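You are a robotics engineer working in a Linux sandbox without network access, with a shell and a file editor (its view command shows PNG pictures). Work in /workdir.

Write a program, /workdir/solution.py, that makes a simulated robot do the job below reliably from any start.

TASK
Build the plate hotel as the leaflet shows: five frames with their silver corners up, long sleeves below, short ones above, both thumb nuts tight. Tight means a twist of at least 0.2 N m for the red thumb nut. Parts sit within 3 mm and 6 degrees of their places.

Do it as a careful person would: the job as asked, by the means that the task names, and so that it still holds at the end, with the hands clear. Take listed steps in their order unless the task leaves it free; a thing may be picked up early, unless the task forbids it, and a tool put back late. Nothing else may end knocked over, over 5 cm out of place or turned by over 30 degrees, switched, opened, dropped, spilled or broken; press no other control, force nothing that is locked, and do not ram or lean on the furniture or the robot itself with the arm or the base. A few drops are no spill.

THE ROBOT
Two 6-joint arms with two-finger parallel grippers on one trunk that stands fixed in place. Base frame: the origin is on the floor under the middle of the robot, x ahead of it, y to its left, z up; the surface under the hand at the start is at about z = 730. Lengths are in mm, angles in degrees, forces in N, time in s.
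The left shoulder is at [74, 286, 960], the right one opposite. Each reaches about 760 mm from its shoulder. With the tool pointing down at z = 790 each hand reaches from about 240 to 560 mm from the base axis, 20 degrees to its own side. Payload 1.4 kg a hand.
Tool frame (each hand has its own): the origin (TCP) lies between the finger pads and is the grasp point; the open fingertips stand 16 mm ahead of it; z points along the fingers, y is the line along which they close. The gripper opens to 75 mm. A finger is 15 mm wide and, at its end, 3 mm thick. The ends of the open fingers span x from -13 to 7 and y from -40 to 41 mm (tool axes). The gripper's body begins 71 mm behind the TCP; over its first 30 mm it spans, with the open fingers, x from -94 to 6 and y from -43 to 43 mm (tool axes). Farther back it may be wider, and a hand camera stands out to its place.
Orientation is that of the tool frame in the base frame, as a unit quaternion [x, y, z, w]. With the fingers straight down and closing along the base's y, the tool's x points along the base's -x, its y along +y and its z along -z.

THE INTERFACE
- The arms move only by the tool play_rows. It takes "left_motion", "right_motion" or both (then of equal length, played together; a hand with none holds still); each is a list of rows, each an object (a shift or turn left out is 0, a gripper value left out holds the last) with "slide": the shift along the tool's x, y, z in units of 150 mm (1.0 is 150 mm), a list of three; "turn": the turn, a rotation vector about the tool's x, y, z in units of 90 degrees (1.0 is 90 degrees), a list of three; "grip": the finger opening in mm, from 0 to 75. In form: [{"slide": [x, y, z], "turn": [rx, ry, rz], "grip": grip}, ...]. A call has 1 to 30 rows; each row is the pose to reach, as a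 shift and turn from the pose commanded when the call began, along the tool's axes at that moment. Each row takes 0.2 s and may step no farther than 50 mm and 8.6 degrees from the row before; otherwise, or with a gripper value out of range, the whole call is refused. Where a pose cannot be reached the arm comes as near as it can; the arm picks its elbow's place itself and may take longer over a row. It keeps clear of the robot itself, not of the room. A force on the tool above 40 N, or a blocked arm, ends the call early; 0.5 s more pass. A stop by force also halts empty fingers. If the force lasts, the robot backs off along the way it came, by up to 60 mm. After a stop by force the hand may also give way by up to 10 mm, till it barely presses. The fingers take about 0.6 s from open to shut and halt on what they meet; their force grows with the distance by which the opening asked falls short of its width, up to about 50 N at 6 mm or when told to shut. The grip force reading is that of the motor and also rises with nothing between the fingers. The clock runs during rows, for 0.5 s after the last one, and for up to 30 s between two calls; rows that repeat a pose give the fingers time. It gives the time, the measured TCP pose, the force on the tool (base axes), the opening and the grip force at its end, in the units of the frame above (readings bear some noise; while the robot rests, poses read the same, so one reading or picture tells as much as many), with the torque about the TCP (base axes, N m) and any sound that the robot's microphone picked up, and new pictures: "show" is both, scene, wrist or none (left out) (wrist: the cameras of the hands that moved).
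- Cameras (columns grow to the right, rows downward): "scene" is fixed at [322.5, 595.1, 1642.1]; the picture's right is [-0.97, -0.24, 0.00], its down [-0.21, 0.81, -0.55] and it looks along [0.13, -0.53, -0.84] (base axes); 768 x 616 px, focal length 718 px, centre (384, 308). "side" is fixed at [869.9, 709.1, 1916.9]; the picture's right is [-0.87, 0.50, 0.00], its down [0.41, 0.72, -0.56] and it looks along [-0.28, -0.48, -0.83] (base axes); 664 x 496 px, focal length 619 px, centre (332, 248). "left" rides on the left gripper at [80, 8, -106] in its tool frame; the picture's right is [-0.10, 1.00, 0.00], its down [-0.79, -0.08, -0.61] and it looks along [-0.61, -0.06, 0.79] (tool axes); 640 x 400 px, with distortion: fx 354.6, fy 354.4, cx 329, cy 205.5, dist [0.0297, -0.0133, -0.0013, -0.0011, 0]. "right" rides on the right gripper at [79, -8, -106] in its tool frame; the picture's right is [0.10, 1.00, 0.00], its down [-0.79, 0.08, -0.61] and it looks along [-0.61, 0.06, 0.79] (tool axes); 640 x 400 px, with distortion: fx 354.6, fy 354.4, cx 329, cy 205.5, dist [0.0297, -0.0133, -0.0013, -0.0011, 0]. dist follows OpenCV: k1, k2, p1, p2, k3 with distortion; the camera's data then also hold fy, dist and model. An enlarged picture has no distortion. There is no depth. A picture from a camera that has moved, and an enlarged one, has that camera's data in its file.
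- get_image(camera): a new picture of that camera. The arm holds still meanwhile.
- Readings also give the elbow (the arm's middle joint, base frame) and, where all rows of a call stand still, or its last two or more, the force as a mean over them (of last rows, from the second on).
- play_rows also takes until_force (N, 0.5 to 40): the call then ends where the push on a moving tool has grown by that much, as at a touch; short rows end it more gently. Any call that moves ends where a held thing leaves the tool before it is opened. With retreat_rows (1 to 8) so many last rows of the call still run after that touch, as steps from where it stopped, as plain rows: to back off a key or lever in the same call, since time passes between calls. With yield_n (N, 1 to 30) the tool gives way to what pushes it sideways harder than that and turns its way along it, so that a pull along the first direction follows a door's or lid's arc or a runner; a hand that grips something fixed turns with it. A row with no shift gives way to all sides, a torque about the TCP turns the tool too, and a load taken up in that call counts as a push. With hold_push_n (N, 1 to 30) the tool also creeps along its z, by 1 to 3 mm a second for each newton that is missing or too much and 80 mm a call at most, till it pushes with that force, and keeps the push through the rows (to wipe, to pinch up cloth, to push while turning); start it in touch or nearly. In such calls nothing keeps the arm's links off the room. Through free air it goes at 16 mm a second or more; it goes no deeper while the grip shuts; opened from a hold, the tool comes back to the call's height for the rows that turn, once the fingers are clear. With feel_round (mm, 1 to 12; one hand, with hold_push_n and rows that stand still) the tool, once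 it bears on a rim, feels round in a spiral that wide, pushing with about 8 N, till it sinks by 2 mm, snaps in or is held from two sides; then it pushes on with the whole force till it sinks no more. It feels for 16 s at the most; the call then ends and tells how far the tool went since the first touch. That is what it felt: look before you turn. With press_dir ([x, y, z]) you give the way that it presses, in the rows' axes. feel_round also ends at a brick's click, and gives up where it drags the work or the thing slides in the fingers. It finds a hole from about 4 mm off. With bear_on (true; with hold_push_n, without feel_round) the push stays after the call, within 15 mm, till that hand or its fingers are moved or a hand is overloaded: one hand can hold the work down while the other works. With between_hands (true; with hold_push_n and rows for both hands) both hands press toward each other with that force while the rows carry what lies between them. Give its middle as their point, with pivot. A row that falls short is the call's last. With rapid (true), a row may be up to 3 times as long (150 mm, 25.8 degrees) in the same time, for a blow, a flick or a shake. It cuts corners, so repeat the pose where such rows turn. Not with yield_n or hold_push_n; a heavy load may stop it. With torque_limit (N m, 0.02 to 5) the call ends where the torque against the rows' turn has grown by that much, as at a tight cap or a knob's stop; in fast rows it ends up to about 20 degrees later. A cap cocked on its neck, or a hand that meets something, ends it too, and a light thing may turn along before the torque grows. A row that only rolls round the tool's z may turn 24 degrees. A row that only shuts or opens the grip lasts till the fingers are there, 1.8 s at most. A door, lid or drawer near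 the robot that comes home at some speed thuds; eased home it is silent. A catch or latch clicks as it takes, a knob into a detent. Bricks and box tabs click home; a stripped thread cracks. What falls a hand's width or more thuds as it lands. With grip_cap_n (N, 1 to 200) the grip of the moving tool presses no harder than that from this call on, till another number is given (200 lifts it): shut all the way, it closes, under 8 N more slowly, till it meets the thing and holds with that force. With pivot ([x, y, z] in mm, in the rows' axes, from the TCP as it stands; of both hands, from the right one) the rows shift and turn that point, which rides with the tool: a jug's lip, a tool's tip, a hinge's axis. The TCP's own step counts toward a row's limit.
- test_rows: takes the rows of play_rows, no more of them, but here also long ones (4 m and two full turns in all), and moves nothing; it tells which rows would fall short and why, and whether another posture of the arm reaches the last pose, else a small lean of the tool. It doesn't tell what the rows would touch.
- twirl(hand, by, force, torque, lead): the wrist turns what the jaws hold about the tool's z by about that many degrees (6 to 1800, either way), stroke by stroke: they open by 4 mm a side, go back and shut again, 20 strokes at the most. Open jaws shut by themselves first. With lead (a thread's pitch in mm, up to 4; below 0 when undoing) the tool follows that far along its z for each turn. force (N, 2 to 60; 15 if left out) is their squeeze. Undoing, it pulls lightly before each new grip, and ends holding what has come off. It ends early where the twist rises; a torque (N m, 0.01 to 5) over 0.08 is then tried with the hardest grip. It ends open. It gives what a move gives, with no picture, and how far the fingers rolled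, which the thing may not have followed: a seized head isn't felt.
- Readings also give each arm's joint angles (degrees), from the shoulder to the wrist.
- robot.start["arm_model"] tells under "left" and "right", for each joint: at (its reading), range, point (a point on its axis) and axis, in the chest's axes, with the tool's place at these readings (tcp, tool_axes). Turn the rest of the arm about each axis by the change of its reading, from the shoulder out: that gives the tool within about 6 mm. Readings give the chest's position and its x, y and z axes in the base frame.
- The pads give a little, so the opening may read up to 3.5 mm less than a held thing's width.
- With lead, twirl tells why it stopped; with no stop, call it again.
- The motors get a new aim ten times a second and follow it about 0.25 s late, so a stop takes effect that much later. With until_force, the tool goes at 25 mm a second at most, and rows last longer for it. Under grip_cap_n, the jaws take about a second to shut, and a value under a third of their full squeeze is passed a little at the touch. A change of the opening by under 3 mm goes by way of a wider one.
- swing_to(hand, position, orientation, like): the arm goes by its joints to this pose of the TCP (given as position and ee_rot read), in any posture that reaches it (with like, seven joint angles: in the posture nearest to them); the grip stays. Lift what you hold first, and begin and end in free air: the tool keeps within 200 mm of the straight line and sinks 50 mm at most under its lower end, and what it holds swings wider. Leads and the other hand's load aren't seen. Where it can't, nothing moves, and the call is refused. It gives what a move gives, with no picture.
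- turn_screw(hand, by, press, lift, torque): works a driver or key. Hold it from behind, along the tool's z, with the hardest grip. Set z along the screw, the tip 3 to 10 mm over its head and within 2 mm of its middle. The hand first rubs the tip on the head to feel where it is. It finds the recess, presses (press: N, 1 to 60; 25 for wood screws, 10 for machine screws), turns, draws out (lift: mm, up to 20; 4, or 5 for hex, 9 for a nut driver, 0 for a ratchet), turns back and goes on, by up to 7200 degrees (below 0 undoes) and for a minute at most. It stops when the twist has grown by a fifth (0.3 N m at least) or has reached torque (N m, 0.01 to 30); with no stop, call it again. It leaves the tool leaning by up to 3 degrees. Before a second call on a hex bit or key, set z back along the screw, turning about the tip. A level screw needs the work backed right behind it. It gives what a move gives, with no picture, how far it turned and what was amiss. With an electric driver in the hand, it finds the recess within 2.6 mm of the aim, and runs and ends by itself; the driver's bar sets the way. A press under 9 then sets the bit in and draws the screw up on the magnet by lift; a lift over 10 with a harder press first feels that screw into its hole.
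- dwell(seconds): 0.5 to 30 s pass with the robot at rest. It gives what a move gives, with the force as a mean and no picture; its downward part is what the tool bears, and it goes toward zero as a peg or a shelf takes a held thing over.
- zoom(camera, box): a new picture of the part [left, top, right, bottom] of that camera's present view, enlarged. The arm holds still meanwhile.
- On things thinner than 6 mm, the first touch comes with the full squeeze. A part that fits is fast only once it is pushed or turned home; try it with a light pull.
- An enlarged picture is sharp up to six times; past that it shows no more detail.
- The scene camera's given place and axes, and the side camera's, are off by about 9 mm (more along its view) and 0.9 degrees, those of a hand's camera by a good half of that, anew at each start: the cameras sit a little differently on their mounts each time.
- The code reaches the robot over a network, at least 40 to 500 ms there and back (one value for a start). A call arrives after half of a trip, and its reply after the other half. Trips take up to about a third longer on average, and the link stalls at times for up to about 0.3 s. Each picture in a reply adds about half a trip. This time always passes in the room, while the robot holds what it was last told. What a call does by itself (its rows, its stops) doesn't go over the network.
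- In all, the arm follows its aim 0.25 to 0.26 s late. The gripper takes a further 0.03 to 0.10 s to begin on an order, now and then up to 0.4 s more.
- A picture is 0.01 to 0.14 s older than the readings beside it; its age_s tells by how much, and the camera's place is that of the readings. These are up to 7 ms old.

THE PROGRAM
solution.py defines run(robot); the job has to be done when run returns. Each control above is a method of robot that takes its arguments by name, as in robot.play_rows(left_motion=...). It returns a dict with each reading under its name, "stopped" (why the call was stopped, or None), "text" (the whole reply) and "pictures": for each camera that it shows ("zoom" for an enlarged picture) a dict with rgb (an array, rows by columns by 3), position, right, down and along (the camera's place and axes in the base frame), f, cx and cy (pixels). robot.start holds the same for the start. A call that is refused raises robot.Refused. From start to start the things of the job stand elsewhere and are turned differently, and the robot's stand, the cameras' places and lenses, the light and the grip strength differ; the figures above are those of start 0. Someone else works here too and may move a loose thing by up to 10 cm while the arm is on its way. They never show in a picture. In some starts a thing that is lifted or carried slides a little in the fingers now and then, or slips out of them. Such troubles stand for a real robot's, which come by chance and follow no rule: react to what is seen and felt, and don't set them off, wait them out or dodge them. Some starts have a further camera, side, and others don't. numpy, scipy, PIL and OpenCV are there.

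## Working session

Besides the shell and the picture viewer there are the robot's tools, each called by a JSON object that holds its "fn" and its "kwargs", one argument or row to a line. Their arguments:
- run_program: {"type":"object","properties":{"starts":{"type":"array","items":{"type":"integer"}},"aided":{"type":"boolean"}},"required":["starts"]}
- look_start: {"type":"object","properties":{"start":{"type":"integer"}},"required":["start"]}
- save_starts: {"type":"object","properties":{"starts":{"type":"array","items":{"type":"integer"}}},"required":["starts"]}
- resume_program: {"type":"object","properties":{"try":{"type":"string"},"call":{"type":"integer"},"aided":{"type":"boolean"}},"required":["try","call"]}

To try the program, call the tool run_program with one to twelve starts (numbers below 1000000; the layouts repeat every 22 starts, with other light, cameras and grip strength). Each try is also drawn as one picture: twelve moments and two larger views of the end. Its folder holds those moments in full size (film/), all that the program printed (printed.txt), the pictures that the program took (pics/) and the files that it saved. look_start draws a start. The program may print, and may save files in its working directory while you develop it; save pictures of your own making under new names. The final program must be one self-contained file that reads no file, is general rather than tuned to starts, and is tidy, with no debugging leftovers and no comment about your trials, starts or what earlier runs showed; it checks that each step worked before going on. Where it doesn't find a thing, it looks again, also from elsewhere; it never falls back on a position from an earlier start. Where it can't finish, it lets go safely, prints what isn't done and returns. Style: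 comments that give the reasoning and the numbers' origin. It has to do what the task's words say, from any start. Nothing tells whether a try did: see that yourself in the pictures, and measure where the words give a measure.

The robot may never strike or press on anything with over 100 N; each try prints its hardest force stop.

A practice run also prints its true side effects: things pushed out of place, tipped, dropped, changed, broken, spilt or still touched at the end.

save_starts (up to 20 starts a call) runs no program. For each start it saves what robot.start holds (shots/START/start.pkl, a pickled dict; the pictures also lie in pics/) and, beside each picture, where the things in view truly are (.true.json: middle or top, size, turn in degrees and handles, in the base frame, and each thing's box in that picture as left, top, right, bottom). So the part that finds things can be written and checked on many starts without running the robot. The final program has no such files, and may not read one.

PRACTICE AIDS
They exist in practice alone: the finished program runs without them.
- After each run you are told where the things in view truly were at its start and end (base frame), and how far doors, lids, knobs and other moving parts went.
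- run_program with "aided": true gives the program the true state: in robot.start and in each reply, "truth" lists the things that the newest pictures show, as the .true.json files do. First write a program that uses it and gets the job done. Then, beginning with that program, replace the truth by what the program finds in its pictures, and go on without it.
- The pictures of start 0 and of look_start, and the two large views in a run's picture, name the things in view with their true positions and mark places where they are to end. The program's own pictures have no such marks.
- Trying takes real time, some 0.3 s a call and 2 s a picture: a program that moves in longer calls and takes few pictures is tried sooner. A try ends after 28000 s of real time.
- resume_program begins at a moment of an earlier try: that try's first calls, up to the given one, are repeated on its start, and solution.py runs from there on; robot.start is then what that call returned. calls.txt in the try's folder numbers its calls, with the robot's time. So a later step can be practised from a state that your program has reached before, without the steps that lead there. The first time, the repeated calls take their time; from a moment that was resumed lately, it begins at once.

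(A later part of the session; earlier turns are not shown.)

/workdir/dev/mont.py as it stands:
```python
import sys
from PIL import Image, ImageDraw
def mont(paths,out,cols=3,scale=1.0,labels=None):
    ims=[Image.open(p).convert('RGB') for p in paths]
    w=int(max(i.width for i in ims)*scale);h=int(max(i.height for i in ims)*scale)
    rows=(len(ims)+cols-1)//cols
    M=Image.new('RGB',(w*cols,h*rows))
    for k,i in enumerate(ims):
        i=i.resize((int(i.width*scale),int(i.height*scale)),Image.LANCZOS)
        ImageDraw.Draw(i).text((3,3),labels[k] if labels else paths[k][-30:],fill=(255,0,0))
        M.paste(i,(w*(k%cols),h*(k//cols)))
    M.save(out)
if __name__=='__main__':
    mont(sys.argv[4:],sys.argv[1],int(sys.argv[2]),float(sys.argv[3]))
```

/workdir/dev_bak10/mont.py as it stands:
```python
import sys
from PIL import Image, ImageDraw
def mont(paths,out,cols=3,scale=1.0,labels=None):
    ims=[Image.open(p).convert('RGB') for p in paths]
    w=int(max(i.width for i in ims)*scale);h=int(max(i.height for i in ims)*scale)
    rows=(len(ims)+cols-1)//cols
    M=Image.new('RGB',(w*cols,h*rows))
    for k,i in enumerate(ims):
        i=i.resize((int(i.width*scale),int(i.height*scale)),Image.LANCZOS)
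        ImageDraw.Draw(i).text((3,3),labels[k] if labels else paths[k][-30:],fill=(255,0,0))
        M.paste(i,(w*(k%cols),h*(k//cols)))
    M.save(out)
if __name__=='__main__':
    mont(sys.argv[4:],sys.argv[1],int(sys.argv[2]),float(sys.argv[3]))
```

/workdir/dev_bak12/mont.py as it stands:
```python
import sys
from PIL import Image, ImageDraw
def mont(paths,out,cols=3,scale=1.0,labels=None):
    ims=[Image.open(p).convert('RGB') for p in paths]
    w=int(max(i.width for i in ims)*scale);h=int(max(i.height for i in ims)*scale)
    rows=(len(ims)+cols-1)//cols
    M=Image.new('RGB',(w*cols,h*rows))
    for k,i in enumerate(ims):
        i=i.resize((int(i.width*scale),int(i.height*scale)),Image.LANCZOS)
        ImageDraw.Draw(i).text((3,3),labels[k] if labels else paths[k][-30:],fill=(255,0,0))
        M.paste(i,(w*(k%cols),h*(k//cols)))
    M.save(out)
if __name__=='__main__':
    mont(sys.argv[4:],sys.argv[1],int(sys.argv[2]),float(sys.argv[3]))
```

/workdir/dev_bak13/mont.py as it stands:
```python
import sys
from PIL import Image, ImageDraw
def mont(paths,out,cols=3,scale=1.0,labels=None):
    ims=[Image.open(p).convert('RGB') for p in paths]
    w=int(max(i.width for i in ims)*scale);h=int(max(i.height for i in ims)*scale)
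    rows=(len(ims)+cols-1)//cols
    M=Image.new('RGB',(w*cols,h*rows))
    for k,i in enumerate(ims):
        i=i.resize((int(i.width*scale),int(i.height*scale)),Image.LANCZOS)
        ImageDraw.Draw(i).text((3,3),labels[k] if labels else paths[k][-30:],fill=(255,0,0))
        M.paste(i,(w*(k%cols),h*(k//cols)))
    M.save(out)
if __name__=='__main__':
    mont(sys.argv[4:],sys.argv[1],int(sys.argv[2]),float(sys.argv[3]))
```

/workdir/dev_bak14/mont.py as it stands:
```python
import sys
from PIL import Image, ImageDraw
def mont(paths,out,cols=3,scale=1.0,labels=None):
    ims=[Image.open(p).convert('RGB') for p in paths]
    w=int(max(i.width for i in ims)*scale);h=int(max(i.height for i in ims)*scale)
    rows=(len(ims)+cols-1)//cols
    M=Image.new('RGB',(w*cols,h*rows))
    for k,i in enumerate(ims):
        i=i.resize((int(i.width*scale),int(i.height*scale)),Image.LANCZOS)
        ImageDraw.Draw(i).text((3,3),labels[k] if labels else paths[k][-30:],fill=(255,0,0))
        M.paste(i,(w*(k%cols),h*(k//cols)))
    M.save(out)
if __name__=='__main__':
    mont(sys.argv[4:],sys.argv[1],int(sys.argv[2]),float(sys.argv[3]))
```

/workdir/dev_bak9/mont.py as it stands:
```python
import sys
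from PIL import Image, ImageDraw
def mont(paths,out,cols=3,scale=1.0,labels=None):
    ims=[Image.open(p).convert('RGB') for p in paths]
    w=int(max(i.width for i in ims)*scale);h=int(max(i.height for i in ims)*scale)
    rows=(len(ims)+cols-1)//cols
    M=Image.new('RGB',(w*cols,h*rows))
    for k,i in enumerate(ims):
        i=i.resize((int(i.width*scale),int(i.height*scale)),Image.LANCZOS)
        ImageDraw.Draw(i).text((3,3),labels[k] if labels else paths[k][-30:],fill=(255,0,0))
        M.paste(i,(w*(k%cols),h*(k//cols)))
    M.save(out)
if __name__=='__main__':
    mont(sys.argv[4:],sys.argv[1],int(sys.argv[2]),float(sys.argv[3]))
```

{"fn": "run_program", "kwargs": {
  "starts": [2200,2201,2205,2206,2209,2210,2211,2212,2214,2216,2217,2218]
}}

```text
start 2200: the program ran to its end; ended at 1719 s after 874 calls; force stops 0; side effects: none; picture: runs/035_start2200/film.png
truly, at the start (base frame, mm): hotel base middle [638.0, 54.0, 837.0], turned 76.0 degrees; plate frame middle [684.0, 301.0, 739.0], turned -90.0 degrees; long sleeve middle [474.0, 42.0, 739.0], turned 89.0 degrees; long sleeve middle [417.0, 16.0, 756.0], turned -110.0 degrees; plate frame middle [721.0, -195.0, 739.0], turned 27.0 degrees; long sleeve middle [387.0, -194.0, 750.0], turned 87.0 degrees; long sleeve middle [534.0, -347.0, 750.0], turned -47.0 degrees; plate frame middle [526.0, 324.0, 739.0], turned -70.0 degrees; short sleeve middle [297.0, 244.0, 742.0], turned -33.0 degrees; short sleeve middle [350.0, -211.0, 742.0], turned 166.0 degrees; plate frame middle [490.0, -168.0, 739.0], turned 85.0 degrees; short sleeve middle [325.0, 42.0, 742.0], turned -148.0 degrees; short sleeve middle [327.0, -4.0, 742.0], turned 162.0 degrees; plate frame middle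 [383.0, 280.0, 739.0], turned -90.0 degrees; red thumb nut middle [440.0, -314.0, 738.0], turned -56.0 degrees; red thumb nut middle [381.0, -139.0, 738.0], turned 159.0 degrees
truly, at the end (base frame, mm): hotel base middle [523.0, 74.0, 837.0], turned 91.0 degrees; plate frame middle [524.0, 74.0, 857.0], turned -89.0 degrees; long sleeve middle [522.0, 159.0, 828.0], turned 63.0 degrees; long sleeve middle [522.0, 158.0, 776.0], turned -90.0 degrees; plate frame middle [524.0, 74.0, 929.0], turned 91.0 degrees; long sleeve middle [524.0, -10.0, 828.0], turned 101.0 degrees; long sleeve middle [525.0, -11.0, 776.0], turned -10.0 degrees; plate frame middle [524.0, 74.0, 893.0], turned -89.0 degrees; short sleeve middle [525.0, -10.0, 908.0], turned -68.0 degrees; short sleeve middle [525.0, -9.0, 872.0], turned 167.0 degrees; plate frame middle [523.0, 74.0, 805.0], turned 91.0 degrees; short sleeve middle [521.0, 158.0, 872.0], turned -119.0 degrees; short sleeve middle [522.0, 158.0, 908.0], turned -163.0 degrees; plate frame middle [524.0, 75.0, 753.0], turned -89.0 degrees; red thumb nut middle [525.0, -10.0, 940.0], turned -50.0 degrees; red thumb nut middle [522.0, 158.0, 940.0], turned 173.0 degrees
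truly, parts that move: spray bottle trigger turns from 0 (shut) to 20 (open) degrees: -0 at the start, -0 to -0 on the way, -0 at the end
At 278 s: stopped in row 6 (left hand): the held thing left the tool; the commanded pose is now the measured one.
The plate hotel is built and both thumb nuts are tight.

start 2201: the program ran to its end; ended at 1834 s after 929 calls; force stops 0; side effects: none; picture: runs/035_start2201/film.png
truly, at the start (base frame, mm): hotel base middle [555.0, 30.0, 837.0], turned -90.0 degrees; plate frame middle [643.0, 346.0, 739.0], turned -103.0 degrees; long sleeve middle [683.0, 48.0, 750.0], turned -3.0 degrees; long sleeve middle [317.0, -10.0, 750.0], turned -54.0 degrees; plate frame middle [756.0, -170.0, 739.0], turned -49.0 degrees; long sleeve middle [480.0, 101.0, 750.0], turned -1.0 degrees; long sleeve middle [474.0, -49.0, 739.0], turned 93.0 degrees; plate frame middle [510.0, 301.0, 739.0], turned -88.0 degrees; short sleeve middle [436.0, -129.0, 742.0], turned -41.0 degrees; short sleeve middle [380.0, 97.0, 748.0], turned -30.0 degrees; plate frame middle [536.0, -248.0, 739.0], turned -87.0 degrees; short sleeve middle [643.0, 100.0, 742.0], turned 139.0 degrees; short sleeve middle [326.0, -99.0, 742.0], turned -60.0 degrees; plate frame middle [383.0, 263.0, 739.0], turned -81.0 degrees; red thumb nut middle [348.0, -221.0, 738.0], turned 51.0 degrees; red thumb nut middle [437.0, -244.0, 738.0], turned 107.0 degrees
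truly, at the end (base frame, mm): hotel base middle [555.0, 30.0, 837.0], turned -90.0 degrees; plate frame middle [556.0, 30.0, 893.0], turned -90.0 degrees; long sleeve middle [554.0, -54.0, 776.0], turned -57.0 degrees; long sleeve middle [555.0, 114.0, 776.0], turned -24.0 degrees; plate frame middle [556.0, 30.0, 929.0], turned -90.0 degrees; long sleeve middle [556.0, 114.0, 828.0], turned -11.0 degrees; long sleeve middle [554.0, -54.0, 828.0], turned -165.0 degrees; plate frame middle [555.0, 30.0, 805.0], turned -90.0 degrees; short sleeve middle [555.0, -54.0, 908.0], turned -39.0 degrees; short sleeve middle [556.0, 114.0, 908.0], turned 14.0 degrees; plate frame middle [556.0, 30.0, 857.0], turned -90.0 degrees; short sleeve middle [555.0, 114.0, 872.0], turned -178.0 degrees; short sleeve middle [555.0, -54.0, 872.0], turned -86.0 degrees; plate frame middle [555.0, 30.0, 753.0], turned -90.0 degrees; red thumb nut middle [555.0, 114.0, 939.0], turned 48.0 degrees; red thumb nut middle [555.0, -54.0, 939.0], turned 93.0 degrees
At 456 s: the frame is not where it was.
At 800 s: stopped in row 5 (right hand): the held thing left the tool; the commanded pose is now the measured one.
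At 877 s: the thumb nut has slipped out.
The plate hotel is built and both thumb nuts are tight.

start 2205: the program ran to its end; ended at 1756 s after 1331 calls; force stops 0; side effects: none; picture: runs/035_start2205/film.png
truly, at the start (base frame, mm): hotel base middle [596.0, 32.0, 837.0], turned -125.0 degrees; plate frame middle [634.0, 279.0, 739.0], turned -98.0 degrees; long sleeve middle [355.0, 148.0, 750.0], turned -151.0 degrees; long sleeve middle [309.0, -244.0, 750.0], turned 114.0 degrees; plate frame middle [682.0, -233.0, 739.0], turned -100.0 degrees; long sleeve middle [335.0, -357.0, 750.0], turned -69.0 degrees; long sleeve middle [445.0, -89.0, 750.0], turned -171.0 degrees; plate frame middle [503.0, 278.0, 739.0], turned -95.0 degrees; short sleeve middle [371.0, -267.0, 742.0], turned -163.0 degrees; short sleeve middle [425.0, -195.0, 742.0], turned 65.0 degrees; plate frame middle [536.0, -202.0, 739.0], turned -85.0 degrees; short sleeve middle [353.0, -157.0, 742.0], turned -63.0 degrees; short sleeve middle [331.0, -14.0, 742.0], turned 115.0 degrees; plate frame middle [371.0, 294.0, 739.0], turned -94.0 degrees; red thumb nut middle [356.0, -83.0, 738.0], turned 5.0 degrees; red thumb nut middle [513.0, -352.0, 738.0], turned 70.0 degrees
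truly, at the end (base frame, mm): hotel base middle [524.0, 25.0, 837.0], turned -95.0 degrees; plate frame middle [525.0, 25.0, 777.0], turned -95.0 degrees; long sleeve middle [532.0, 109.0, 913.0], turned -128.0 degrees; long sleeve middle [516.0, -59.0, 875.0], turned 105.0 degrees; plate frame middle [682.0, -233.0, 739.0], turned -100.0 degrees; long sleeve middle [517.0, -58.0, 795.0], turned -13.0 degrees; long sleeve middle [516.0, -58.0, 835.0], turned -178.0 degrees; plate frame middle [524.0, 25.0, 765.0], turned -95.0 degrees; short sleeve middle [371.0, -267.0, 742.0], turned -163.0 degrees; short sleeve middle [425.0, -195.0, 742.0], turned 65.0 degrees; plate frame middle [524.0, 26.0, 897.0], turned -95.0 degrees; short sleeve middle [353.0, -157.0, 742.0], turned -63.0 degrees; short sleeve middle [331.0, -14.0, 742.0], turned 115.0 degrees; plate frame middle [553.0, -15.0, 751.0], turned -55.0 degrees; red thumb nut middle [356.0, -83.0, 738.0], turned 5.0 degrees; red thumb nut middle [513.0, -352.0, 738.0], turned 70.0 degrees
At 112 s: stopped in row 6 (left hand): the held thing left the tool; the commanded pose is now the measured one.
At 276 s: the frame is not seen on its seat.
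At 470 s: the long sleeve is not seen on its seat.
At 571 s: the long sleeve is not where it was.
At 670 s: the long sleeve is not where it was.
At 800 s: the long sleeve is not seen on its seat.
At 940 s: the long sleeve is not seen on its seat.
At 1080 s: the right arm is held up.
At 1218 s: the long sleeve is not seen on its seat.
At 1324 s: the fingers missed a rod.
At 1425 s: the fingers missed a rod.
At 1534 s: the fingers missed a rod.
At 1642 s: the fingers missed a rod.
At 1744 s: the fingers missed a rod.
Not done: long sleeve (part 6 of 15) not fitted; frame (part 7 of 15) not fitted; short sleeve (part 8 of 15) not fitted; short sleeve (part 9 of 15) not fitted; frame (part 10 of 15) not fitted; short sleeve (part 11 of 15) not fitted; short sleeve (part 12 of 15) not fitted; frame (part 13 of 15) not fitted; thumb nut (part 14 of 15) not fitted; thumb nut (part 15 of 15) not fitted; left thumb nut not tight; right thumb nut not tight.

start 2206: the program ran to its end; ended at 1897 s after 872 calls; force stops 0; side effects: none; picture: runs/035_start2206/film.png
truly, at the start (base frame, mm): hotel base middle [498.0, 18.0, 837.0], turned -86.0 degrees; plate frame middle [585.0, 283.0, 739.0], turned -95.0 degrees; long sleeve middle [598.0, 17.0, 750.0], turned 104.0 degrees; long sleeve middle [333.0, -179.0, 750.0], turned -90.0 degrees; plate frame middle [588.0, -240.0, 739.0], turned 84.0 degrees; long sleeve middle [683.0, -85.0, 750.0], turned 113.0 degrees; long sleeve middle [627.0, -31.0, 750.0], turned 28.0 degrees; plate frame middle [459.0, 256.0, 739.0], turned -86.0 degrees; short sleeve middle [418.0, 60.0, 739.0], turned -90.0 degrees; short sleeve middle [276.0, 79.0, 742.0], turned -117.0 degrees; plate frame middle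 [442.0, -282.0, 739.0], turned -99.0 degrees; short sleeve middle [275.0, -135.0, 742.0], turned 73.0 degrees; short sleeve middle [348.0, 2.0, 748.0], turned -114.0 degrees; plate frame middle [340.0, 278.0, 739.0], turned -90.0 degrees; red thumb nut middle [364.0, -125.0, 738.0], turned -30.0 degrees; red thumb nut middle [312.0, -317.0, 738.0], turned -65.0 degrees
truly, at the end (base frame, mm): hotel base middle [498.0, 19.0, 837.0], turned -86.0 degrees; plate frame middle [498.0, 18.0, 893.0], turned -86.0 degrees; long sleeve middle [493.0, 103.0, 828.0], turned 106.0 degrees; long sleeve middle [503.0, -65.0, 828.0], turned -100.0 degrees; plate frame middle [498.0, 19.0, 857.0], turned 93.0 degrees; long sleeve middle [504.0, -65.0, 776.0], turned 124.0 degrees; long sleeve middle [492.0, 103.0, 776.0], turned 86.0 degrees; plate frame middle [498.0, 18.0, 805.0], turned -86.0 degrees; short sleeve middle [502.0, -65.0, 908.0], turned 173.0 degrees; short sleeve middle [493.0, 103.0, 872.0], turned -80.0 degrees; plate frame middle [497.0, 19.0, 753.0], turned -86.0 degrees; short sleeve middle [503.0, -65.0, 872.0], turned 35.0 degrees; short sleeve middle [493.0, 103.0, 908.0], turned -106.0 degrees; plate frame middle [498.0, 18.0, 929.0], turned -86.0 degrees; red thumb nut middle [493.0, 102.0, 940.0], turned -26.0 degrees; red thumb nut middle [503.0, -65.0, 940.0], turned 3.0 degrees
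The plate hotel is built and both thumb nuts are tight.

start 2209: the program ran to its end; ended at 1705 s after 832 calls; force stops 0; side effects: none; picture: runs/035_start2209/film.png
truly, at the start (base frame, mm): hotel base middle [454.0, 6.0, 837.0], turned -90.0 degrees; plate frame middle [539.0, 243.0, 739.0], turned -85.0 degrees; long sleeve middle [552.0, -61.0, 750.0], turned 6.0 degrees; long sleeve middle [315.0, 80.0, 756.0], turned 40.0 degrees; plate frame middle [688.0, -276.0, 739.0], turned 72.0 degrees; long sleeve middle [582.0, 18.0, 750.0], turned 32.0 degrees; long sleeve middle [323.0, -147.0, 750.0], turned -149.0 degrees; plate frame middle [405.0, 304.0, 739.0], turned -86.0 degrees; short sleeve middle [367.0, -21.0, 742.0], turned -81.0 degrees; short sleeve middle [228.0, 103.0, 742.0], turned 135.0 degrees; plate frame middle [405.0, -220.0, 739.0], turned -89.0 degrees; short sleeve middle [259.0, -235.0, 742.0], turned 166.0 degrees; short sleeve middle [597.0, -61.0, 742.0], turned -68.0 degrees; plate frame middle [278.0, 267.0, 739.0], turned -85.0 degrees; red thumb nut middle [590.0, -124.0, 738.0], turned 159.0 degrees; red thumb nut middle [312.0, -202.0, 738.0], turned -153.0 degrees
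truly, at the end (base frame, mm): hotel base middle [454.0, 6.0, 837.0], turned -90.0 degrees; plate frame middle [455.0, 7.0, 893.0], turned -90.0 degrees; long sleeve middle [455.0, -78.0, 828.0], turned -66.0 degrees; long sleeve middle [454.0, 90.0, 776.0], turned 39.0 degrees; plate frame middle [455.0, 7.0, 857.0], turned 90.0 degrees; long sleeve middle [454.0, 91.0, 828.0], turned 58.0 degrees; long sleeve middle [454.0, -78.0, 776.0], turned -164.0 degrees; plate frame middle [454.0, 6.0, 805.0], turned -90.0 degrees; short sleeve middle [454.0, 90.0, 908.0], turned -107.0 degrees; short sleeve middle [455.0, -78.0, 908.0], turned 20.0 degrees; plate frame middle [454.0, 6.0, 753.0], turned -90.0 degrees; short sleeve middle [454.0, 91.0, 872.0], turned -152.0 degrees; short sleeve middle [454.0, -77.0, 872.0], turned -78.0 degrees; plate frame middle [454.0, 7.0, 929.0], turned -90.0 degrees; red thumb nut middle [454.0, -78.0, 940.0], turned 147.0 degrees; red thumb nut middle [454.0, 90.0, 940.0], turned -139.0 degrees
At 432 s: the frame is not where it was.
At 446 s: the frame is not where it was.
The plate hotel is built and both thumb nuts are tight.

start 2210: the program ran to its end; ended at 1607 s after 831 calls; force stops 0; side effects: none; picture: runs/035_start2210/film.png
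truly, at the start (base frame, mm): hotel base middle [568.0, -3.0, 837.0], turned -91.0 degrees; plate frame middle [644.0, 218.0, 739.0], turned -92.0 degrees; long sleeve middle [329.0, -56.0, 750.0], turned -50.0 degrees; long sleeve middle [429.0, -58.0, 756.0], turned 143.0 degrees; plate frame middle [663.0, -245.0, 739.0], turned 110.0 degrees; long sleeve middle [458.0, 124.0, 750.0], turned 139.0 degrees; long sleeve middle [433.0, -177.0, 750.0], turned 117.0 degrees; plate frame middle [517.0, 269.0, 739.0], turned -86.0 degrees; short sleeve middle [420.0, 30.0, 748.0], turned 98.0 degrees; short sleeve middle [484.0, 74.0, 742.0], turned -111.0 degrees; plate frame middle [494.0, -355.0, 739.0], turned -90.0 degrees; short sleeve middle [552.0, -191.0, 742.0], turned -93.0 degrees; short sleeve middle [325.0, -130.0, 742.0], turned -33.0 degrees; plate frame middle [383.0, 230.0, 739.0], turned -90.0 degrees; red thumb nut middle [378.0, -293.0, 738.0], turned -19.0 degrees; red thumb nut middle [373.0, -345.0, 738.0], turned 13.0 degrees
truly, at the end (base frame, mm): hotel base middle [569.0, -3.0, 837.0], turned -91.0 degrees; plate frame middle [569.0, -3.0, 857.0], turned -91.0 degrees; long sleeve middle [567.0, -86.0, 828.0], turned -71.0 degrees; long sleeve middle [570.0, 82.0, 828.0], turned -167.0 degrees; plate frame middle [569.0, -2.0, 893.0], turned 89.0 degrees; long sleeve middle [571.0, 81.0, 776.0], turned 139.0 degrees; long sleeve middle [568.0, -87.0, 776.0], turned 125.0 degrees; plate frame middle [569.0, -3.0, 929.0], turned -91.0 degrees; short sleeve middle [571.0, 81.0, 908.0], turned 111.0 degrees; short sleeve middle [570.0, 81.0, 872.0], turned -106.0 degrees; plate frame middle [569.0, -3.0, 805.0], turned -91.0 degrees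; short sleeve middle [568.0, -87.0, 872.0], turned -83.0 degrees; short sleeve middle [567.0, -87.0, 908.0], turned -58.0 degrees; plate frame middle [569.0, -3.0, 753.0], turned -91.0 degrees; red thumb nut middle [570.0, 81.0, 940.0], turned -3.0 degrees; red thumb nut middle [567.0, -87.0, 940.0], turned -12.0 degrees
At 202 s: the frame is not where it was.
The plate hotel is built and both thumb nuts are tight.

start 2211: the program ran to its end; ended at 1620 s after 854 calls; force stops 0; side effects: none; picture: runs/035_start2211/film.png
truly, at the start (base frame, mm): hotel base middle [480.0, -31.0, 837.0], turned -90.0 degrees; plate frame middle [573.0, 227.0, 739.0], turned -87.0 degrees; long sleeve middle [385.0, -146.0, 750.0], turned -86.0 degrees; long sleeve middle [625.0, 1.0, 750.0], turned -38.0 degrees; plate frame middle [708.0, -283.0, 739.0], turned 12.0 degrees; long sleeve middle [275.0, -153.0, 750.0], turned -122.0 degrees; long sleeve middle [434.0, 104.0, 750.0], turned 152.0 degrees; plate frame middle [457.0, 232.0, 739.0], turned -91.0 degrees; short sleeve middle [486.0, 101.0, 742.0], turned 138.0 degrees; short sleeve middle [290.0, 102.0, 742.0], turned -95.0 degrees; plate frame middle [473.0, -266.0, 739.0], turned -89.0 degrees; short sleeve middle [569.0, 42.0, 742.0], turned -68.0 degrees; short sleeve middle [350.0, -197.0, 742.0], turned 43.0 degrees; plate frame middle [335.0, 230.0, 739.0], turned -86.0 degrees; red thumb nut middle [408.0, -431.0, 738.0], turned 26.0 degrees; red thumb nut middle [325.0, -265.0, 738.0], turned 61.0 degrees
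truly, at the end (base frame, mm): hotel base middle [480.0, -31.0, 837.0], turned -90.0 degrees; plate frame middle [481.0, -31.0, 857.0], turned -91.0 degrees; long sleeve middle [480.0, -115.0, 776.0], turned -93.0 degrees; long sleeve middle [481.0, 54.0, 828.0], turned -23.0 degrees; plate frame middle [481.0, -30.0, 929.0], turned 90.0 degrees; long sleeve middle [480.0, -114.0, 828.0], turned -160.0 degrees; long sleeve middle [481.0, 53.0, 776.0], turned 149.0 degrees; plate frame middle [480.0, -31.0, 805.0], turned -90.0 degrees; short sleeve middle [481.0, 53.0, 872.0], turned 178.0 degrees; short sleeve middle [482.0, 53.0, 908.0], turned -54.0 degrees; plate frame middle [481.0, -31.0, 753.0], turned -91.0 degrees; short sleeve middle [480.0, -114.0, 908.0], turned -112.0 degrees; short sleeve middle [480.0, -114.0, 872.0], turned 32.0 degrees; plate frame middle [481.0, -31.0, 893.0], turned -90.0 degrees; red thumb nut middle [480.0, -115.0, 940.0], turned 54.0 degrees; red thumb nut middle [481.0, 53.0, 940.0], turned 72.0 degrees
truly, parts that move: spray bottle trigger turns from 0 (shut) to 20 (open) degrees: -0 at the start, -0 to -0 on the way, -0 at the end
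The plate hotel is built and both thumb nuts are tight.

start 2212: the program ran to its end; ended at 1873 s after 900 calls; force stops 0; side effects: none; picture: runs/035_start2212/film.png
truly, at the start (base frame, mm): hotel base middle [583.0, 40.0, 837.0], turned -9.0 degrees; plate frame middle [627.0, 324.0, 739.0], turned -94.0 degrees; long sleeve middle [676.0, 136.0, 750.0], turned 30.0 degrees; long sleeve middle [509.0, -65.0, 750.0], turned -31.0 degrees; plate frame middle [701.0, -285.0, 739.0], turned 64.0 degrees; long sleeve middle [559.0, -127.0, 750.0], turned -130.0 degrees; long sleeve middle [422.0, -11.0, 756.0], turned -84.0 degrees; plate frame middle [507.0, 282.0, 739.0], turned -91.0 degrees; short sleeve middle [357.0, 169.0, 742.0], turned -96.0 degrees; short sleeve middle [348.0, -71.0, 739.0], turned 102.0 degrees; plate frame middle [428.0, -338.0, 739.0], turned -138.0 degrees; short sleeve middle [449.0, -122.0, 742.0], turned 6.0 degrees; short sleeve middle [512.0, -109.0, 742.0], turned -97.0 degrees; plate frame middle [379.0, 304.0, 739.0], turned 96.0 degrees; red thumb nut middle [378.0, -197.0, 738.0], turned 5.0 degrees; red thumb nut middle [358.0, -114.0, 738.0], turned -126.0 degrees
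truly, at the end (base frame, mm): hotel base middle [590.0, 22.0, 837.0], turned -80.0 degrees; plate frame middle [590.0, 22.0, 929.0], turned -80.0 degrees; long sleeve middle [575.0, 105.0, 776.0], turned 26.0 degrees; long sleeve middle [575.0, 105.0, 828.0], turned -12.0 degrees; plate frame middle [591.0, 22.0, 893.0], turned 100.0 degrees; long sleeve middle [606.0, -60.0, 776.0], turned -125.0 degrees; long sleeve middle [606.0, -61.0, 828.0], turned -99.0 degrees; plate frame middle [591.0, 22.0, 857.0], turned -80.0 degrees; short sleeve middle [575.0, 104.0, 872.0], turned -96.0 degrees; short sleeve middle [575.0, 104.0, 908.0], turned -32.0 degrees; plate frame middle [590.0, 22.0, 805.0], turned -80.0 degrees; short sleeve middle [605.0, -60.0, 872.0], turned 5.0 degrees; short sleeve middle [605.0, -61.0, 908.0], turned -97.0 degrees; plate frame middle [590.0, 22.0, 753.0], turned 100.0 degrees; red thumb nut middle [605.0, -60.0, 940.0], turned -16.0 degrees; red thumb nut middle [575.0, 105.0, 940.0], turned -114.0 degrees
truly, parts that move: spray bottle trigger turns from 0 (shut) to 20 (open) degrees: -0 at the start, -0 to -0 on the way, -0 at the end
The plate hotel is built and both thumb nuts are tight.

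start 2214: the program ran to its end; ended at 1711 s after 866 calls; force stops 0; side effects: none; picture: runs/035_start2214/film.png
truly, at the start (base frame, mm): hotel base middle [598.0, 6.0, 837.0], turned -96.0 degrees; plate frame middle [653.0, 270.0, 739.0], turned -86.0 degrees; long sleeve middle [434.0, -141.0, 750.0], turned 90.0 degrees; long sleeve middle [341.0, -114.0, 750.0], turned 102.0 degrees; plate frame middle [748.0, -245.0, 739.0], turned 138.0 degrees; long sleeve middle [472.0, -100.0, 750.0], turned -168.0 degrees; long sleeve middle [315.0, -5.0, 750.0], turned -70.0 degrees; plate frame middle [517.0, 232.0, 739.0], turned -89.0 degrees; short sleeve middle [326.0, -52.0, 742.0], turned 167.0 degrees; short sleeve middle [345.0, -246.0, 742.0], turned -136.0 degrees; plate frame middle [535.0, -237.0, 739.0], turned -77.0 degrees; short sleeve middle [422.0, -316.0, 742.0], turned 38.0 degrees; short sleeve middle [310.0, 160.0, 742.0], turned 24.0 degrees; plate frame middle [396.0, 297.0, 739.0], turned -85.0 degrees; red thumb nut middle [464.0, 54.0, 738.0], turned -93.0 degrees; red thumb nut middle [555.0, -379.0, 738.0], turned -150.0 degrees
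truly, at the end (base frame, mm): hotel base middle [599.0, 6.0, 837.0], turned -96.0 degrees; plate frame middle [599.0, 6.0, 857.0], turned -96.0 degrees; long sleeve middle [589.0, -77.0, 776.0], turned 89.0 degrees; long sleeve middle [590.0, -78.0, 828.0], turned 91.0 degrees; plate frame middle [600.0, 6.0, 929.0], turned 84.0 degrees; long sleeve middle [609.0, 90.0, 828.0], turned -145.0 degrees; long sleeve middle [608.0, 90.0, 776.0], turned -39.0 degrees; plate frame middle [599.0, 6.0, 805.0], turned -96.0 degrees; short sleeve middle [608.0, 89.0, 872.0], turned -160.0 degrees; short sleeve middle [590.0, -77.0, 908.0], turned -154.0 degrees; plate frame middle [599.0, 7.0, 893.0], turned -96.0 degrees; short sleeve middle [590.0, -77.0, 872.0], turned 63.0 degrees; short sleeve middle [609.0, 90.0, 908.0], turned 62.0 degrees; plate frame middle [599.0, 6.0, 753.0], turned -96.0 degrees; red thumb nut middle [608.0, 90.0, 940.0], turned -145.0 degrees; red thumb nut middle [590.0, -77.0, 940.0], turned -142.0 degrees
truly, parts that move: spray bottle trigger turns from 0 (shut) to 20 (open) degrees: -0 at the start, -0 to -0 on the way, -0 at the end
The plate hotel is built and both thumb nuts are tight.

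start 2216: the program ran to its end; ended at 1832 s after 890 calls; force stops 0; side effects: none; picture: runs/035_start2216/film.png
truly, at the start (base frame, mm): hotel base middle [582.0, -12.0, 837.0], turned 26.0 degrees; plate frame middle [658.0, 277.0, 739.0], turned -89.0 degrees; long sleeve middle [419.0, -101.0, 750.0], turned 40.0 degrees; long sleeve middle [683.0, 119.0, 750.0], turned 85.0 degrees; plate frame middle [683.0, -233.0, 739.0], turned -44.0 degrees; long sleeve middle [357.0, -163.0, 750.0], turned -83.0 degrees; long sleeve middle [335.0, 167.0, 750.0], turned 109.0 degrees; plate frame middle [501.0, 210.0, 739.0], turned -90.0 degrees; short sleeve middle [600.0, 128.0, 742.0], turned 8.0 degrees; short sleeve middle [370.0, -236.0, 742.0], turned -65.0 degrees; plate frame middle [507.0, -259.0, 739.0], turned -84.0 degrees; short sleeve middle [331.0, -322.0, 742.0], turned 24.0 degrees; short sleeve middle [389.0, 35.0, 748.0], turned -123.0 degrees; plate frame middle [381.0, 313.0, 739.0], turned -90.0 degrees; red thumb nut middle [379.0, -298.0, 738.0], turned 124.0 degrees; red thumb nut middle [364.0, -372.0, 738.0], turned 139.0 degrees
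truly, at the end (base frame, mm): hotel base middle [553.0, -1.0, 837.0], turned 83.0 degrees; plate frame middle [553.0, 0.0, 893.0], turned -97.0 degrees; long sleeve middle [542.0, -84.0, 828.0], turned 35.0 degrees; long sleeve middle [563.0, 83.0, 776.0], turned 90.0 degrees; plate frame middle [553.0, 0.0, 929.0], turned -97.0 degrees; long sleeve middle [542.0, -84.0, 776.0], turned -78.0 degrees; long sleeve middle [563.0, 83.0, 828.0], turned 124.0 degrees; plate frame middle [553.0, -1.0, 805.0], turned -97.0 degrees; short sleeve middle [562.0, 83.0, 872.0], turned 48.0 degrees; short sleeve middle [543.0, -84.0, 908.0], turned -53.0 degrees; plate frame middle [553.0, 0.0, 857.0], turned -97.0 degrees; short sleeve middle [542.0, -83.0, 872.0], turned 8.0 degrees; short sleeve middle [563.0, 83.0, 908.0], turned -107.0 degrees; plate frame middle [553.0, -1.0, 753.0], turned -97.0 degrees; red thumb nut middle [563.0, 83.0, 940.0], turned 145.0 degrees; red thumb nut middle [543.0, -84.0, 940.0], turned 156.0 degrees
The plate hotel is built and both thumb nuts are tight.

start 2217: the program ran to its end; ended at 2026 s after 894 calls; force stops 0; side effects: none; picture: runs/035_start2217/film.png
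truly, at the start (base frame, mm): hotel base middle [496.0, -51.0, 837.0], turned -82.0 degrees; plate frame middle [605.0, 208.0, 739.0], turned -97.0 degrees; long sleeve middle [366.0, -84.0, 756.0], turned 15.0 degrees; long sleeve middle [476.0, 89.0, 750.0], turned -70.0 degrees; plate frame middle [689.0, -226.0, 739.0], turned -13.0 degrees; long sleeve middle [353.0, 61.0, 756.0], turned -145.0 degrees; long sleeve middle [620.0, -73.0, 750.0], turned -3.0 degrees; plate frame middle [468.0, 224.0, 739.0], turned -85.0 degrees; short sleeve middle [261.0, -188.0, 742.0], turned 176.0 degrees; short sleeve middle [378.0, -207.0, 742.0], turned 84.0 degrees; plate frame middle [476.0, -356.0, 739.0], turned 64.0 degrees; short sleeve middle [656.0, 42.0, 742.0], turned -83.0 degrees; short sleeve middle [283.0, -312.0, 742.0], turned 84.0 degrees; plate frame middle [334.0, 243.0, 739.0], turned -94.0 degrees; red thumb nut middle [311.0, -236.0, 738.0], turned -174.0 degrees; red thumb nut middle [291.0, -52.0, 738.0], turned 144.0 degrees
truly, at the end (base frame, mm): hotel base middle [496.0, -51.0, 837.0], turned -83.0 degrees; plate frame middle [496.0, -51.0, 857.0], turned -83.0 degrees; long sleeve middle [507.0, -135.0, 776.0], turned 0.0 degrees; long sleeve middle [485.0, 33.0, 776.0], turned -32.0 degrees; plate frame middle [496.0, -51.0, 929.0], turned -82.0 degrees; long sleeve middle [485.0, 32.0, 828.0], turned -137.0 degrees; long sleeve middle [506.0, -135.0, 828.0], turned 28.0 degrees; plate frame middle [496.0, -51.0, 805.0], turned -82.0 degrees; short sleeve middle [485.0, 32.0, 908.0], turned -135.0 degrees; short sleeve middle [506.0, -135.0, 872.0], turned 87.0 degrees; plate frame middle [496.0, -51.0, 753.0], turned 97.0 degrees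; short sleeve middle [485.0, 32.0, 872.0], turned -92.0 degrees; short sleeve middle [506.0, -135.0, 908.0], turned -175.0 degrees; plate frame middle [496.0, -51.0, 893.0], turned -83.0 degrees; red thumb nut middle [507.0, -135.0, 940.0], turned 112.0 degrees; red thumb nut middle [485.0, 32.0, 940.0], turned -124.0 degrees
truly, parts that move: spray bottle trigger turns from 0 (shut) to 20 (open) degrees: -0 at the start, -0 to -0 on the way, -0 at the end
At 487 s: the frame is not where it was.
At 1520 s: the thumb nut has slipped out.
The plate hotel is built and both thumb nuts are tight.

start 2218: the program ran to its end; ended at 1549 s after 832 calls; force stops 0; side effects: none; picture: runs/035_start2218/film.png
truly, at the start (base frame, mm): hotel base middle [464.0, 30.0, 837.0], turned -93.0 degrees; plate frame middle [636.0, 311.0, 739.0], turned -81.0 degrees; long sleeve middle [379.0, -116.0, 750.0], turned 33.0 degrees; long sleeve middle [599.0, 43.0, 750.0], turned 80.0 degrees; plate frame middle [666.0, -283.0, 739.0], turned 168.0 degrees; long sleeve middle [413.0, 160.0, 750.0], turned -89.0 degrees; long sleeve middle [585.0, 129.0, 750.0], turned 173.0 degrees; plate frame middle [433.0, 353.0, 739.0], turned -92.0 degrees; short sleeve middle [312.0, 170.0, 742.0], turned 150.0 degrees; short sleeve middle [540.0, 193.0, 742.0], turned -120.0 degrees; plate frame middle [436.0, -247.0, 739.0], turned -93.0 degrees; short sleeve middle [280.0, 15.0, 742.0], turned -141.0 degrees; short sleeve middle [327.0, -139.0, 742.0], turned 173.0 degrees; plate frame middle [308.0, 313.0, 739.0], turned 82.0 degrees; red thumb nut middle [327.0, -246.0, 738.0], turned -13.0 degrees; red thumb nut middle [351.0, -182.0, 738.0],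 turned -15.0 degrees
truly, at the end (base frame, mm): hotel base middle [464.0, 30.0, 837.0], turned -93.0 degrees; plate frame middle [464.0, 30.0, 857.0], turned -93.0 degrees; long sleeve middle [459.0, -54.0, 776.0], turned 35.0 degrees; long sleeve middle [459.0, -54.0, 828.0], turned -3.0 degrees; plate frame middle [464.0, 31.0, 929.0], turned -93.0 degrees; long sleeve middle [468.0, 114.0, 828.0], turned -76.0 degrees; long sleeve middle [468.0, 115.0, 776.0], turned -170.0 degrees; plate frame middle [464.0, 30.0, 753.0], turned -93.0 degrees; short sleeve middle [468.0, 114.0, 908.0], turned -178.0 degrees; short sleeve middle [468.0, 114.0, 872.0], turned -130.0 degrees; plate frame middle [464.0, 31.0, 805.0], turned -93.0 degrees; short sleeve middle [459.0, -54.0, 872.0], turned 180.0 degrees; short sleeve middle [460.0, -53.0, 908.0], turned 158.0 degrees; plate frame middle [464.0, 30.0, 893.0], turned 87.0 degrees; red thumb nut middle [468.0, 114.0, 940.0], turned -3.0 degrees; red thumb nut middle [460.0, -54.0, 940.0], turned -48.0 degrees
The plate hotel is built and both thumb nuts are tight.
```

```bash
cd /workdir; ls runs/035_start2205 runs/035_start2205/film; ls runs/035_start2205/pics | grep png | head -170 | tr '\n' ' '; sed -n 60,175p runs/035_start2205/calls.txt | cut -c1-150
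```

```text
runs/035_start2205:
calls.txt
film
film.png
pics
printed.txt
solution.py

runs/035_start2205/film:
00_0s.png
01_1291s.png
02_1410s.png
03_1483s.png
04_1566s.png
05_1599s.png
06_1620s.png
07_1671s.png
08_1697s.png
09_1706s.png
10_1722s.png
11_1756s.png
000_left.png 000_right.png 000_scene.png 000_side.png 007_left.png 010_left.png 013_left.png 015_left.png 019_right.png 022_right.png 024_right.png 027_right.png 029_scene.png 030_right.png 031_left.png 032_side.png 033_scene.png 037_left.png 041_right.png 055_left.png 056_right.png 057_scene.png 063_left.png 072_left.png 084_scene.png 087_left.png 091_right.png 093_right.png 096_left.png 098_right.png 1000_side.png 1001_scene.png 1004_left.png 1007_right.png 1016_scene.png 1019_left.png 101_left.png 1022_right.png 1024_left.png 1025_scene.png 1026_side.png 1028_right.png 1029_scene.png 1030_side.png 1032_left.png 1033_scene.png 1034_side.png 1036_right.png 1037_scene.png 1038_side.png 103_left.png 1040_left.png 1041_scene.png 1042_side.png 1044_right.png 1045_scene.png 1046_side.png 1048_left.png 1049_scene.png 104_scene.png 1050_side.png 1052_right.png 1053_scene.png 1054_side.png 1056_left.png 1057_scene.png 1058_side.png 105_side.png 1060_right.png 1061_scene.png 1062_side.png 1064_left.png 1065_scene.png 1066_side.png 1067_scene.png 1068_side.png 1070_left.png 1071_scene.png 1072_side.png 1074_right.png 1075_scene.png 1076_side.png 1078_left.png 1079_scene.png 107_right.png 1080_side.png 1082_right.png 1083_scene.png 1084_side.png 1085_scene.png 1088_left.png 108_scene.png 1091_right.png 109_side.png 1100_scene.png 1103_left.png 1106_right.png 1108_right.png 1110_left.png 1112_right.png 1114_left.png 1116_left.png 1117_scene.png 1118_side.png 111_left.png 1120_right.png 1121_scene.png 1122_side.png 1124_left.png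 1125_scene.png 1126_side.png 1128_right.png 1129_scene.png 112_scene.png 1130_side.png 1132_left.png 1133_scene.png 1134_side.png 1136_right.png 1137_scene.png 1138_side.png 113_side.png 1140_left.png 1141_scene.png 1142_side.png 1144_right.png 1145_scene.png 1146_side.png 1148_left.png 1149_scene.png 1150_side.png 1152_right.png 1153_scene.png 1154_side.png 1156_left.png 1157_scene.png 1158_side.png 1159_scene.png 115_right.png 1160_side.png 1161_scene.png 1162_side.png 1164_right.png 1165_scene.png 1166_side.png 1168_left.png 1169_scene.png 116_scene.png 1170_side.png 1172_right.png 1173_scene.png 1174_side.png 1175_scene.png 1178_left.png 117_side.png 1181_right.png 1190_scene.png 1193_left.png 1196_right.png 1198_right.png 119_left.png 1200_left.png 1202_right.png 1204_left.png 1206_left.png 1207_scene.png 1208_side.png 120_scene.png 1210_right.png 1211_scene.png 60 109.8 s play_rows
61 112.5 s play_rows
62 113.2 s swing_to
63 114.2 s play_rows
64 114.9 s swing_to
65 118.1 s play_rows
66 121.3 s play_rows
67 121.4 s get_image
68 122.8 s swing_to
69 125.0 s play_rows
70 125.1 s get_image
71 126.6 s swing_to
72 128.8 s play_rows
73 128.9 s get_image
74 133.2 s play_rows
75 133.2 s get_image
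76 137.4 s play_rows
77 137.4 s get_image
78 141.1 s play_rows
79 141.1 s get_image
80 145.1 s play_rows
81 145.2 s get_image
82 149.0 s play_rows
83 149.1 s get_image
84 149.6 s get_image
85 150.4 s get_image
86 154.6 s play_rows
87 154.6 s get_image
88 155.2 s get_image
89 155.9 s get_image
90 159.1 s play_rows
91 159.2 s get_image
92 160.0 s get_image
93 160.8 s get_image
94 163.9 s play_rows
95 163.9 s get_image
96 164.6 s get_image
97 165.4 s get_image
98 169.1 s play_rows
99 169.2 s get_image
100 169.6 s get_image
101 170.5 s get_image
102 174.2 s play_rows
103 174.3 s get_image
104 174.8 s get_image
105 175.6 s get_image
106 179.7 s play_rows
107 179.8 s get_image
108 180.5 s get_image
109 181.3 s get_image
110 185.5 s play_rows
111 185.5 s get_image
112 186.2 s get_image
113 187.1 s get_image
114 190.6 s play_rows
115 190.7 s get_image
116 191.2 s get_image
117 192.1 s get_image
118 195.6 s play_rows
119 195.6 s get_image
120 196.2 s get_image
121 196.9 s get_image
122 200.4 s play_rows
123 200.5 s get_image
124 200.9 s get_image
125 201.7 s get_image
126 202.5 s get_image
127 203.3 s get_image
128 204.0 s get_image
129 204.8 s get_image
130 208.5 s play_rows
131 208.5 s get_image
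132 209.2 s get_image
133 210.0 s get_image
134 215.3 s play_rows
135 215.4 s get_image
136 216.0 s get_image
137 216.8 s get_image
138 222.2 s play_rows
139 222.2 s get_image
140 222.8 s get_image
141 223.7 s get_image
142 224.5 s get_image
143 228.4 s swing_to
144 231.8 s play_rows
145 232.6 s swing_to
146 235.9 s play_rows
147 236.0 s get_image
148 238.3 s play_rows
149 239.9 s play_rows
150 241.3 s play_rows
151 242.9 s play_rows
152 244.7 s play_rows
153 244.7 s get_image
154 249.3 s play_rows
155 252.4 s play_rows
156 254.2 s play_rows
157 254.2 s get_image
158 254.4 s get_image
159 254.6 s zoom
160 255.9 s play_rows
161 257.5 s play_rows
162 258.4 s play_rows
163 259.6 s play_rows
164 261.6 s play_rows
165 264.1 s play_rows
166 266.9 s play_rows
167 267.9 s play_rows
168 270.3 s play_rows
169 272.8 s play_rows
170 272.9 s get_image
171 276.2 s play_rows
172 276.3 s get_image
173 277.2 s swing_to
174 277.9 s swing_to
175 281.9 s play_rows
```

View /workdir/runs/035_start2205/film.png

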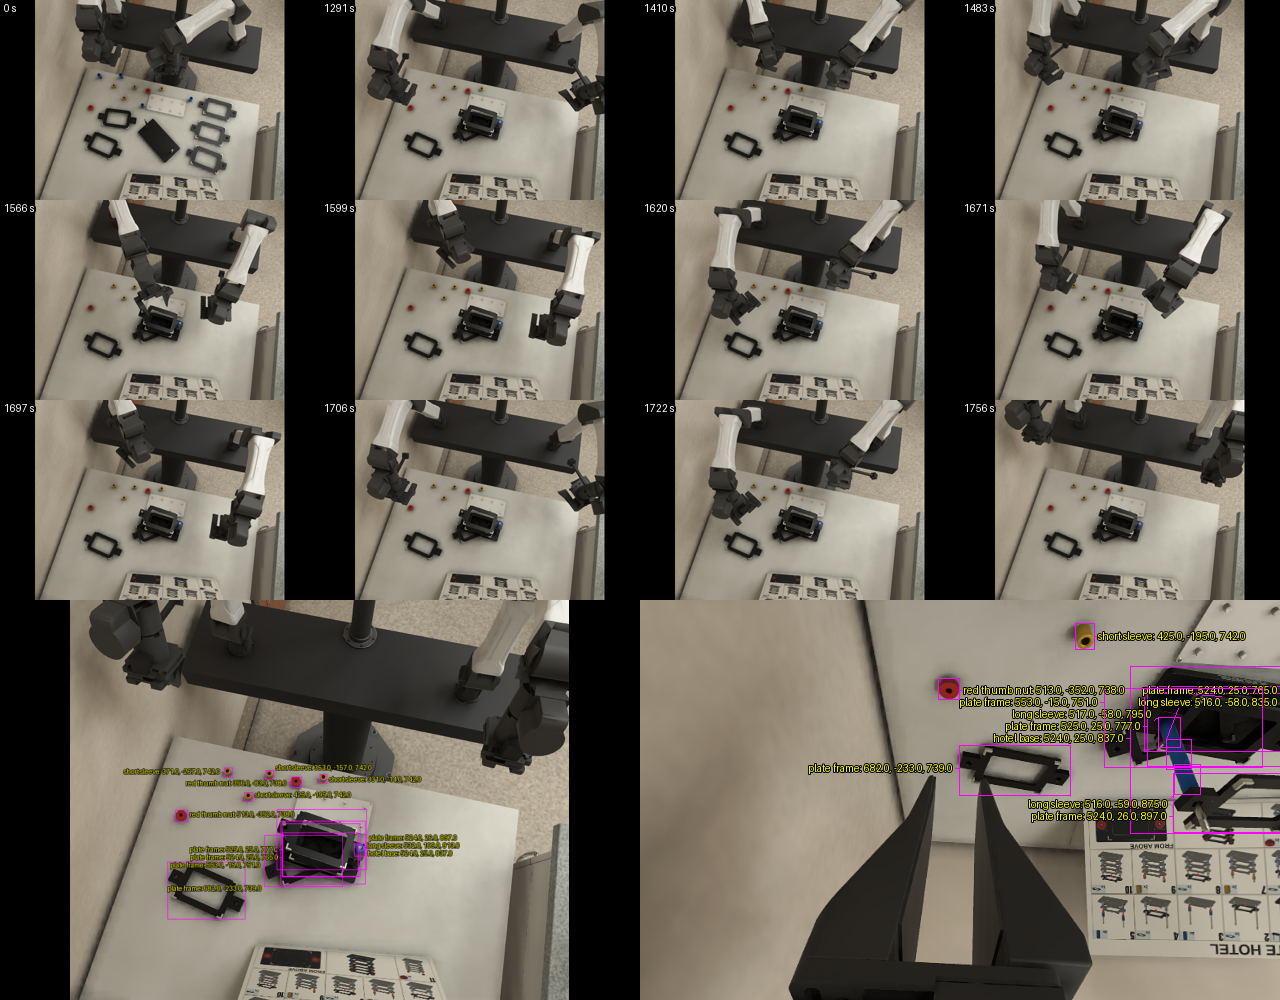

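```bash
cd /workdir/runs/035_start2205/pics; ls *.png | sort -n | awk -F_ '$1<420' | tr '\n' ' '; cd /workdir; rm -f /tmp/m.png; P=runs/035_start2205/pics; python3 dev/mont.py /tmp/m.png 3 1 $P/063_left.png $P/072_left.png $P/084_scene.png $P/087_left.png $P/091_right.png $P/093_right.png $P/096_left.png $P/098_right.png $P/101_left.png; cat $P/087_left.json
```

```text
000_left.png 000_right.png 000_scene.png 000_side.png 007_left.png 010_left.png 013_left.png 015_left.png 019_right.png 022_right.png 024_right.png 027_right.png 029_scene.png 030_right.png 031_left.png 032_side.png 033_scene.png 037_left.png 041_right.png 055_left.png 056_right.png 057_scene.png 063_left.png 072_left.png 084_scene.png 087_left.png 091_right.png 093_right.png 096_left.png 098_right.png 101_left.png 103_left.png 104_scene.png 105_side.png 107_right.png 108_scene.png 109_side.png 111_left.png 112_scene.png 113_side.png 115_right.png 116_scene.png 117_side.png 119_left.png 120_scene.png 121_side.png 123_right.png 124_scene.png 125_side.png 127_left.png 128_scene.png 129_side.png 131_right.png 132_scene.png 133_side.png 135_left.png 136_scene.png 137_side.png 139_right.png 140_scene.png 141_side.png 143_left.png 144_scene.png 145_side.png 146_scene.png 147_side.png 148_scene.png 149_side.png 151_right.png 152_scene.png 153_side.png 155_left.png 156_scene.png 157_side.png 159_right.png 160_scene.png 161_side.png 162_scene.png 167_left.png 174_left.png 179_left.png 180_right.png 181_zoom.png 193_right.png 195_left.png 201_scene.png 204_left.png 207_right.png 209_right.png 211_left.png 214_right.png 216_left.png 218_left.png 219_scene.png 220_side.png 222_right.png 223_scene.png 224_side.png 226_left.png 227_scene.png 228_side.png 230_right.png 231_scene.png 232_side.png 234_left.png 235_scene.png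 236_side.png 238_right.png 239_scene.png 240_side.png 242_left.png 243_scene.png 244_side.png 246_right.png 247_scene.png 248_side.png 250_left.png 251_scene.png 252_side.png 254_right.png 255_scene.png 256_side.png 258_left.png 259_scene.png 260_side.png 261_scene.png 262_side.png 263_scene.png 264_side.png 266_right.png 267_scene.png 268_side.png 270_left.png 271_scene.png 272_side.png 274_right.png 275_scene.png 276_side.png 277_scene.png 282_left.png 290_left.png 294_left.png 295_right.png 296_zoom.png 305_right.png 306_scene.png 311_right.png 317_right.png 322_right.png 323_left.png 324_zoom.png 330_left.png 332_right.png 338_scene.png 341_left.png 344_right.png 346_right.png 348_left.png 349_scene.png 350_side.png 352_right.png 353_scene.png 354_side.png 356_left.png 357_scene.png 358_side.png 360_right.png 361_scene.png 362_side.png 364_left.png 365_scene.png 366_side.png 368_right.png 369_scene.png 370_side.png 372_left.png 373_scene.png 374_side.png 376_right.png 377_scene.png 378_side.png 380_left.png 381_scene.png 382_side.png 384_right.png 385_scene.png 386_side.png 388_left.png 389_scene.png 390_side.png 391_scene.png 392_side.png 393_scene.png 394_side.png 396_right.png 397_scene.png 398_side.png 400_left.png 401_scene.png 402_side.png 404_right.png 405_scene.png 406_side.png 407_scene.png 412_right.png 417_scene.png {"position": [344.9, 253.0, 1097.7], "right": [0.6479, 0.7609, -0.0351], "down": [0.5128, -0.4017, 0.7587], "along": [0.5632, -0.5096, -0.6505], "f": 354.6, "cx": 329.0, "cy": 205.5, "fy": 354.4, "dist": [0.0297, -0.0133, -0.0013, -0.0011, 0], "model": "radial", "age_s": 0.051}
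```

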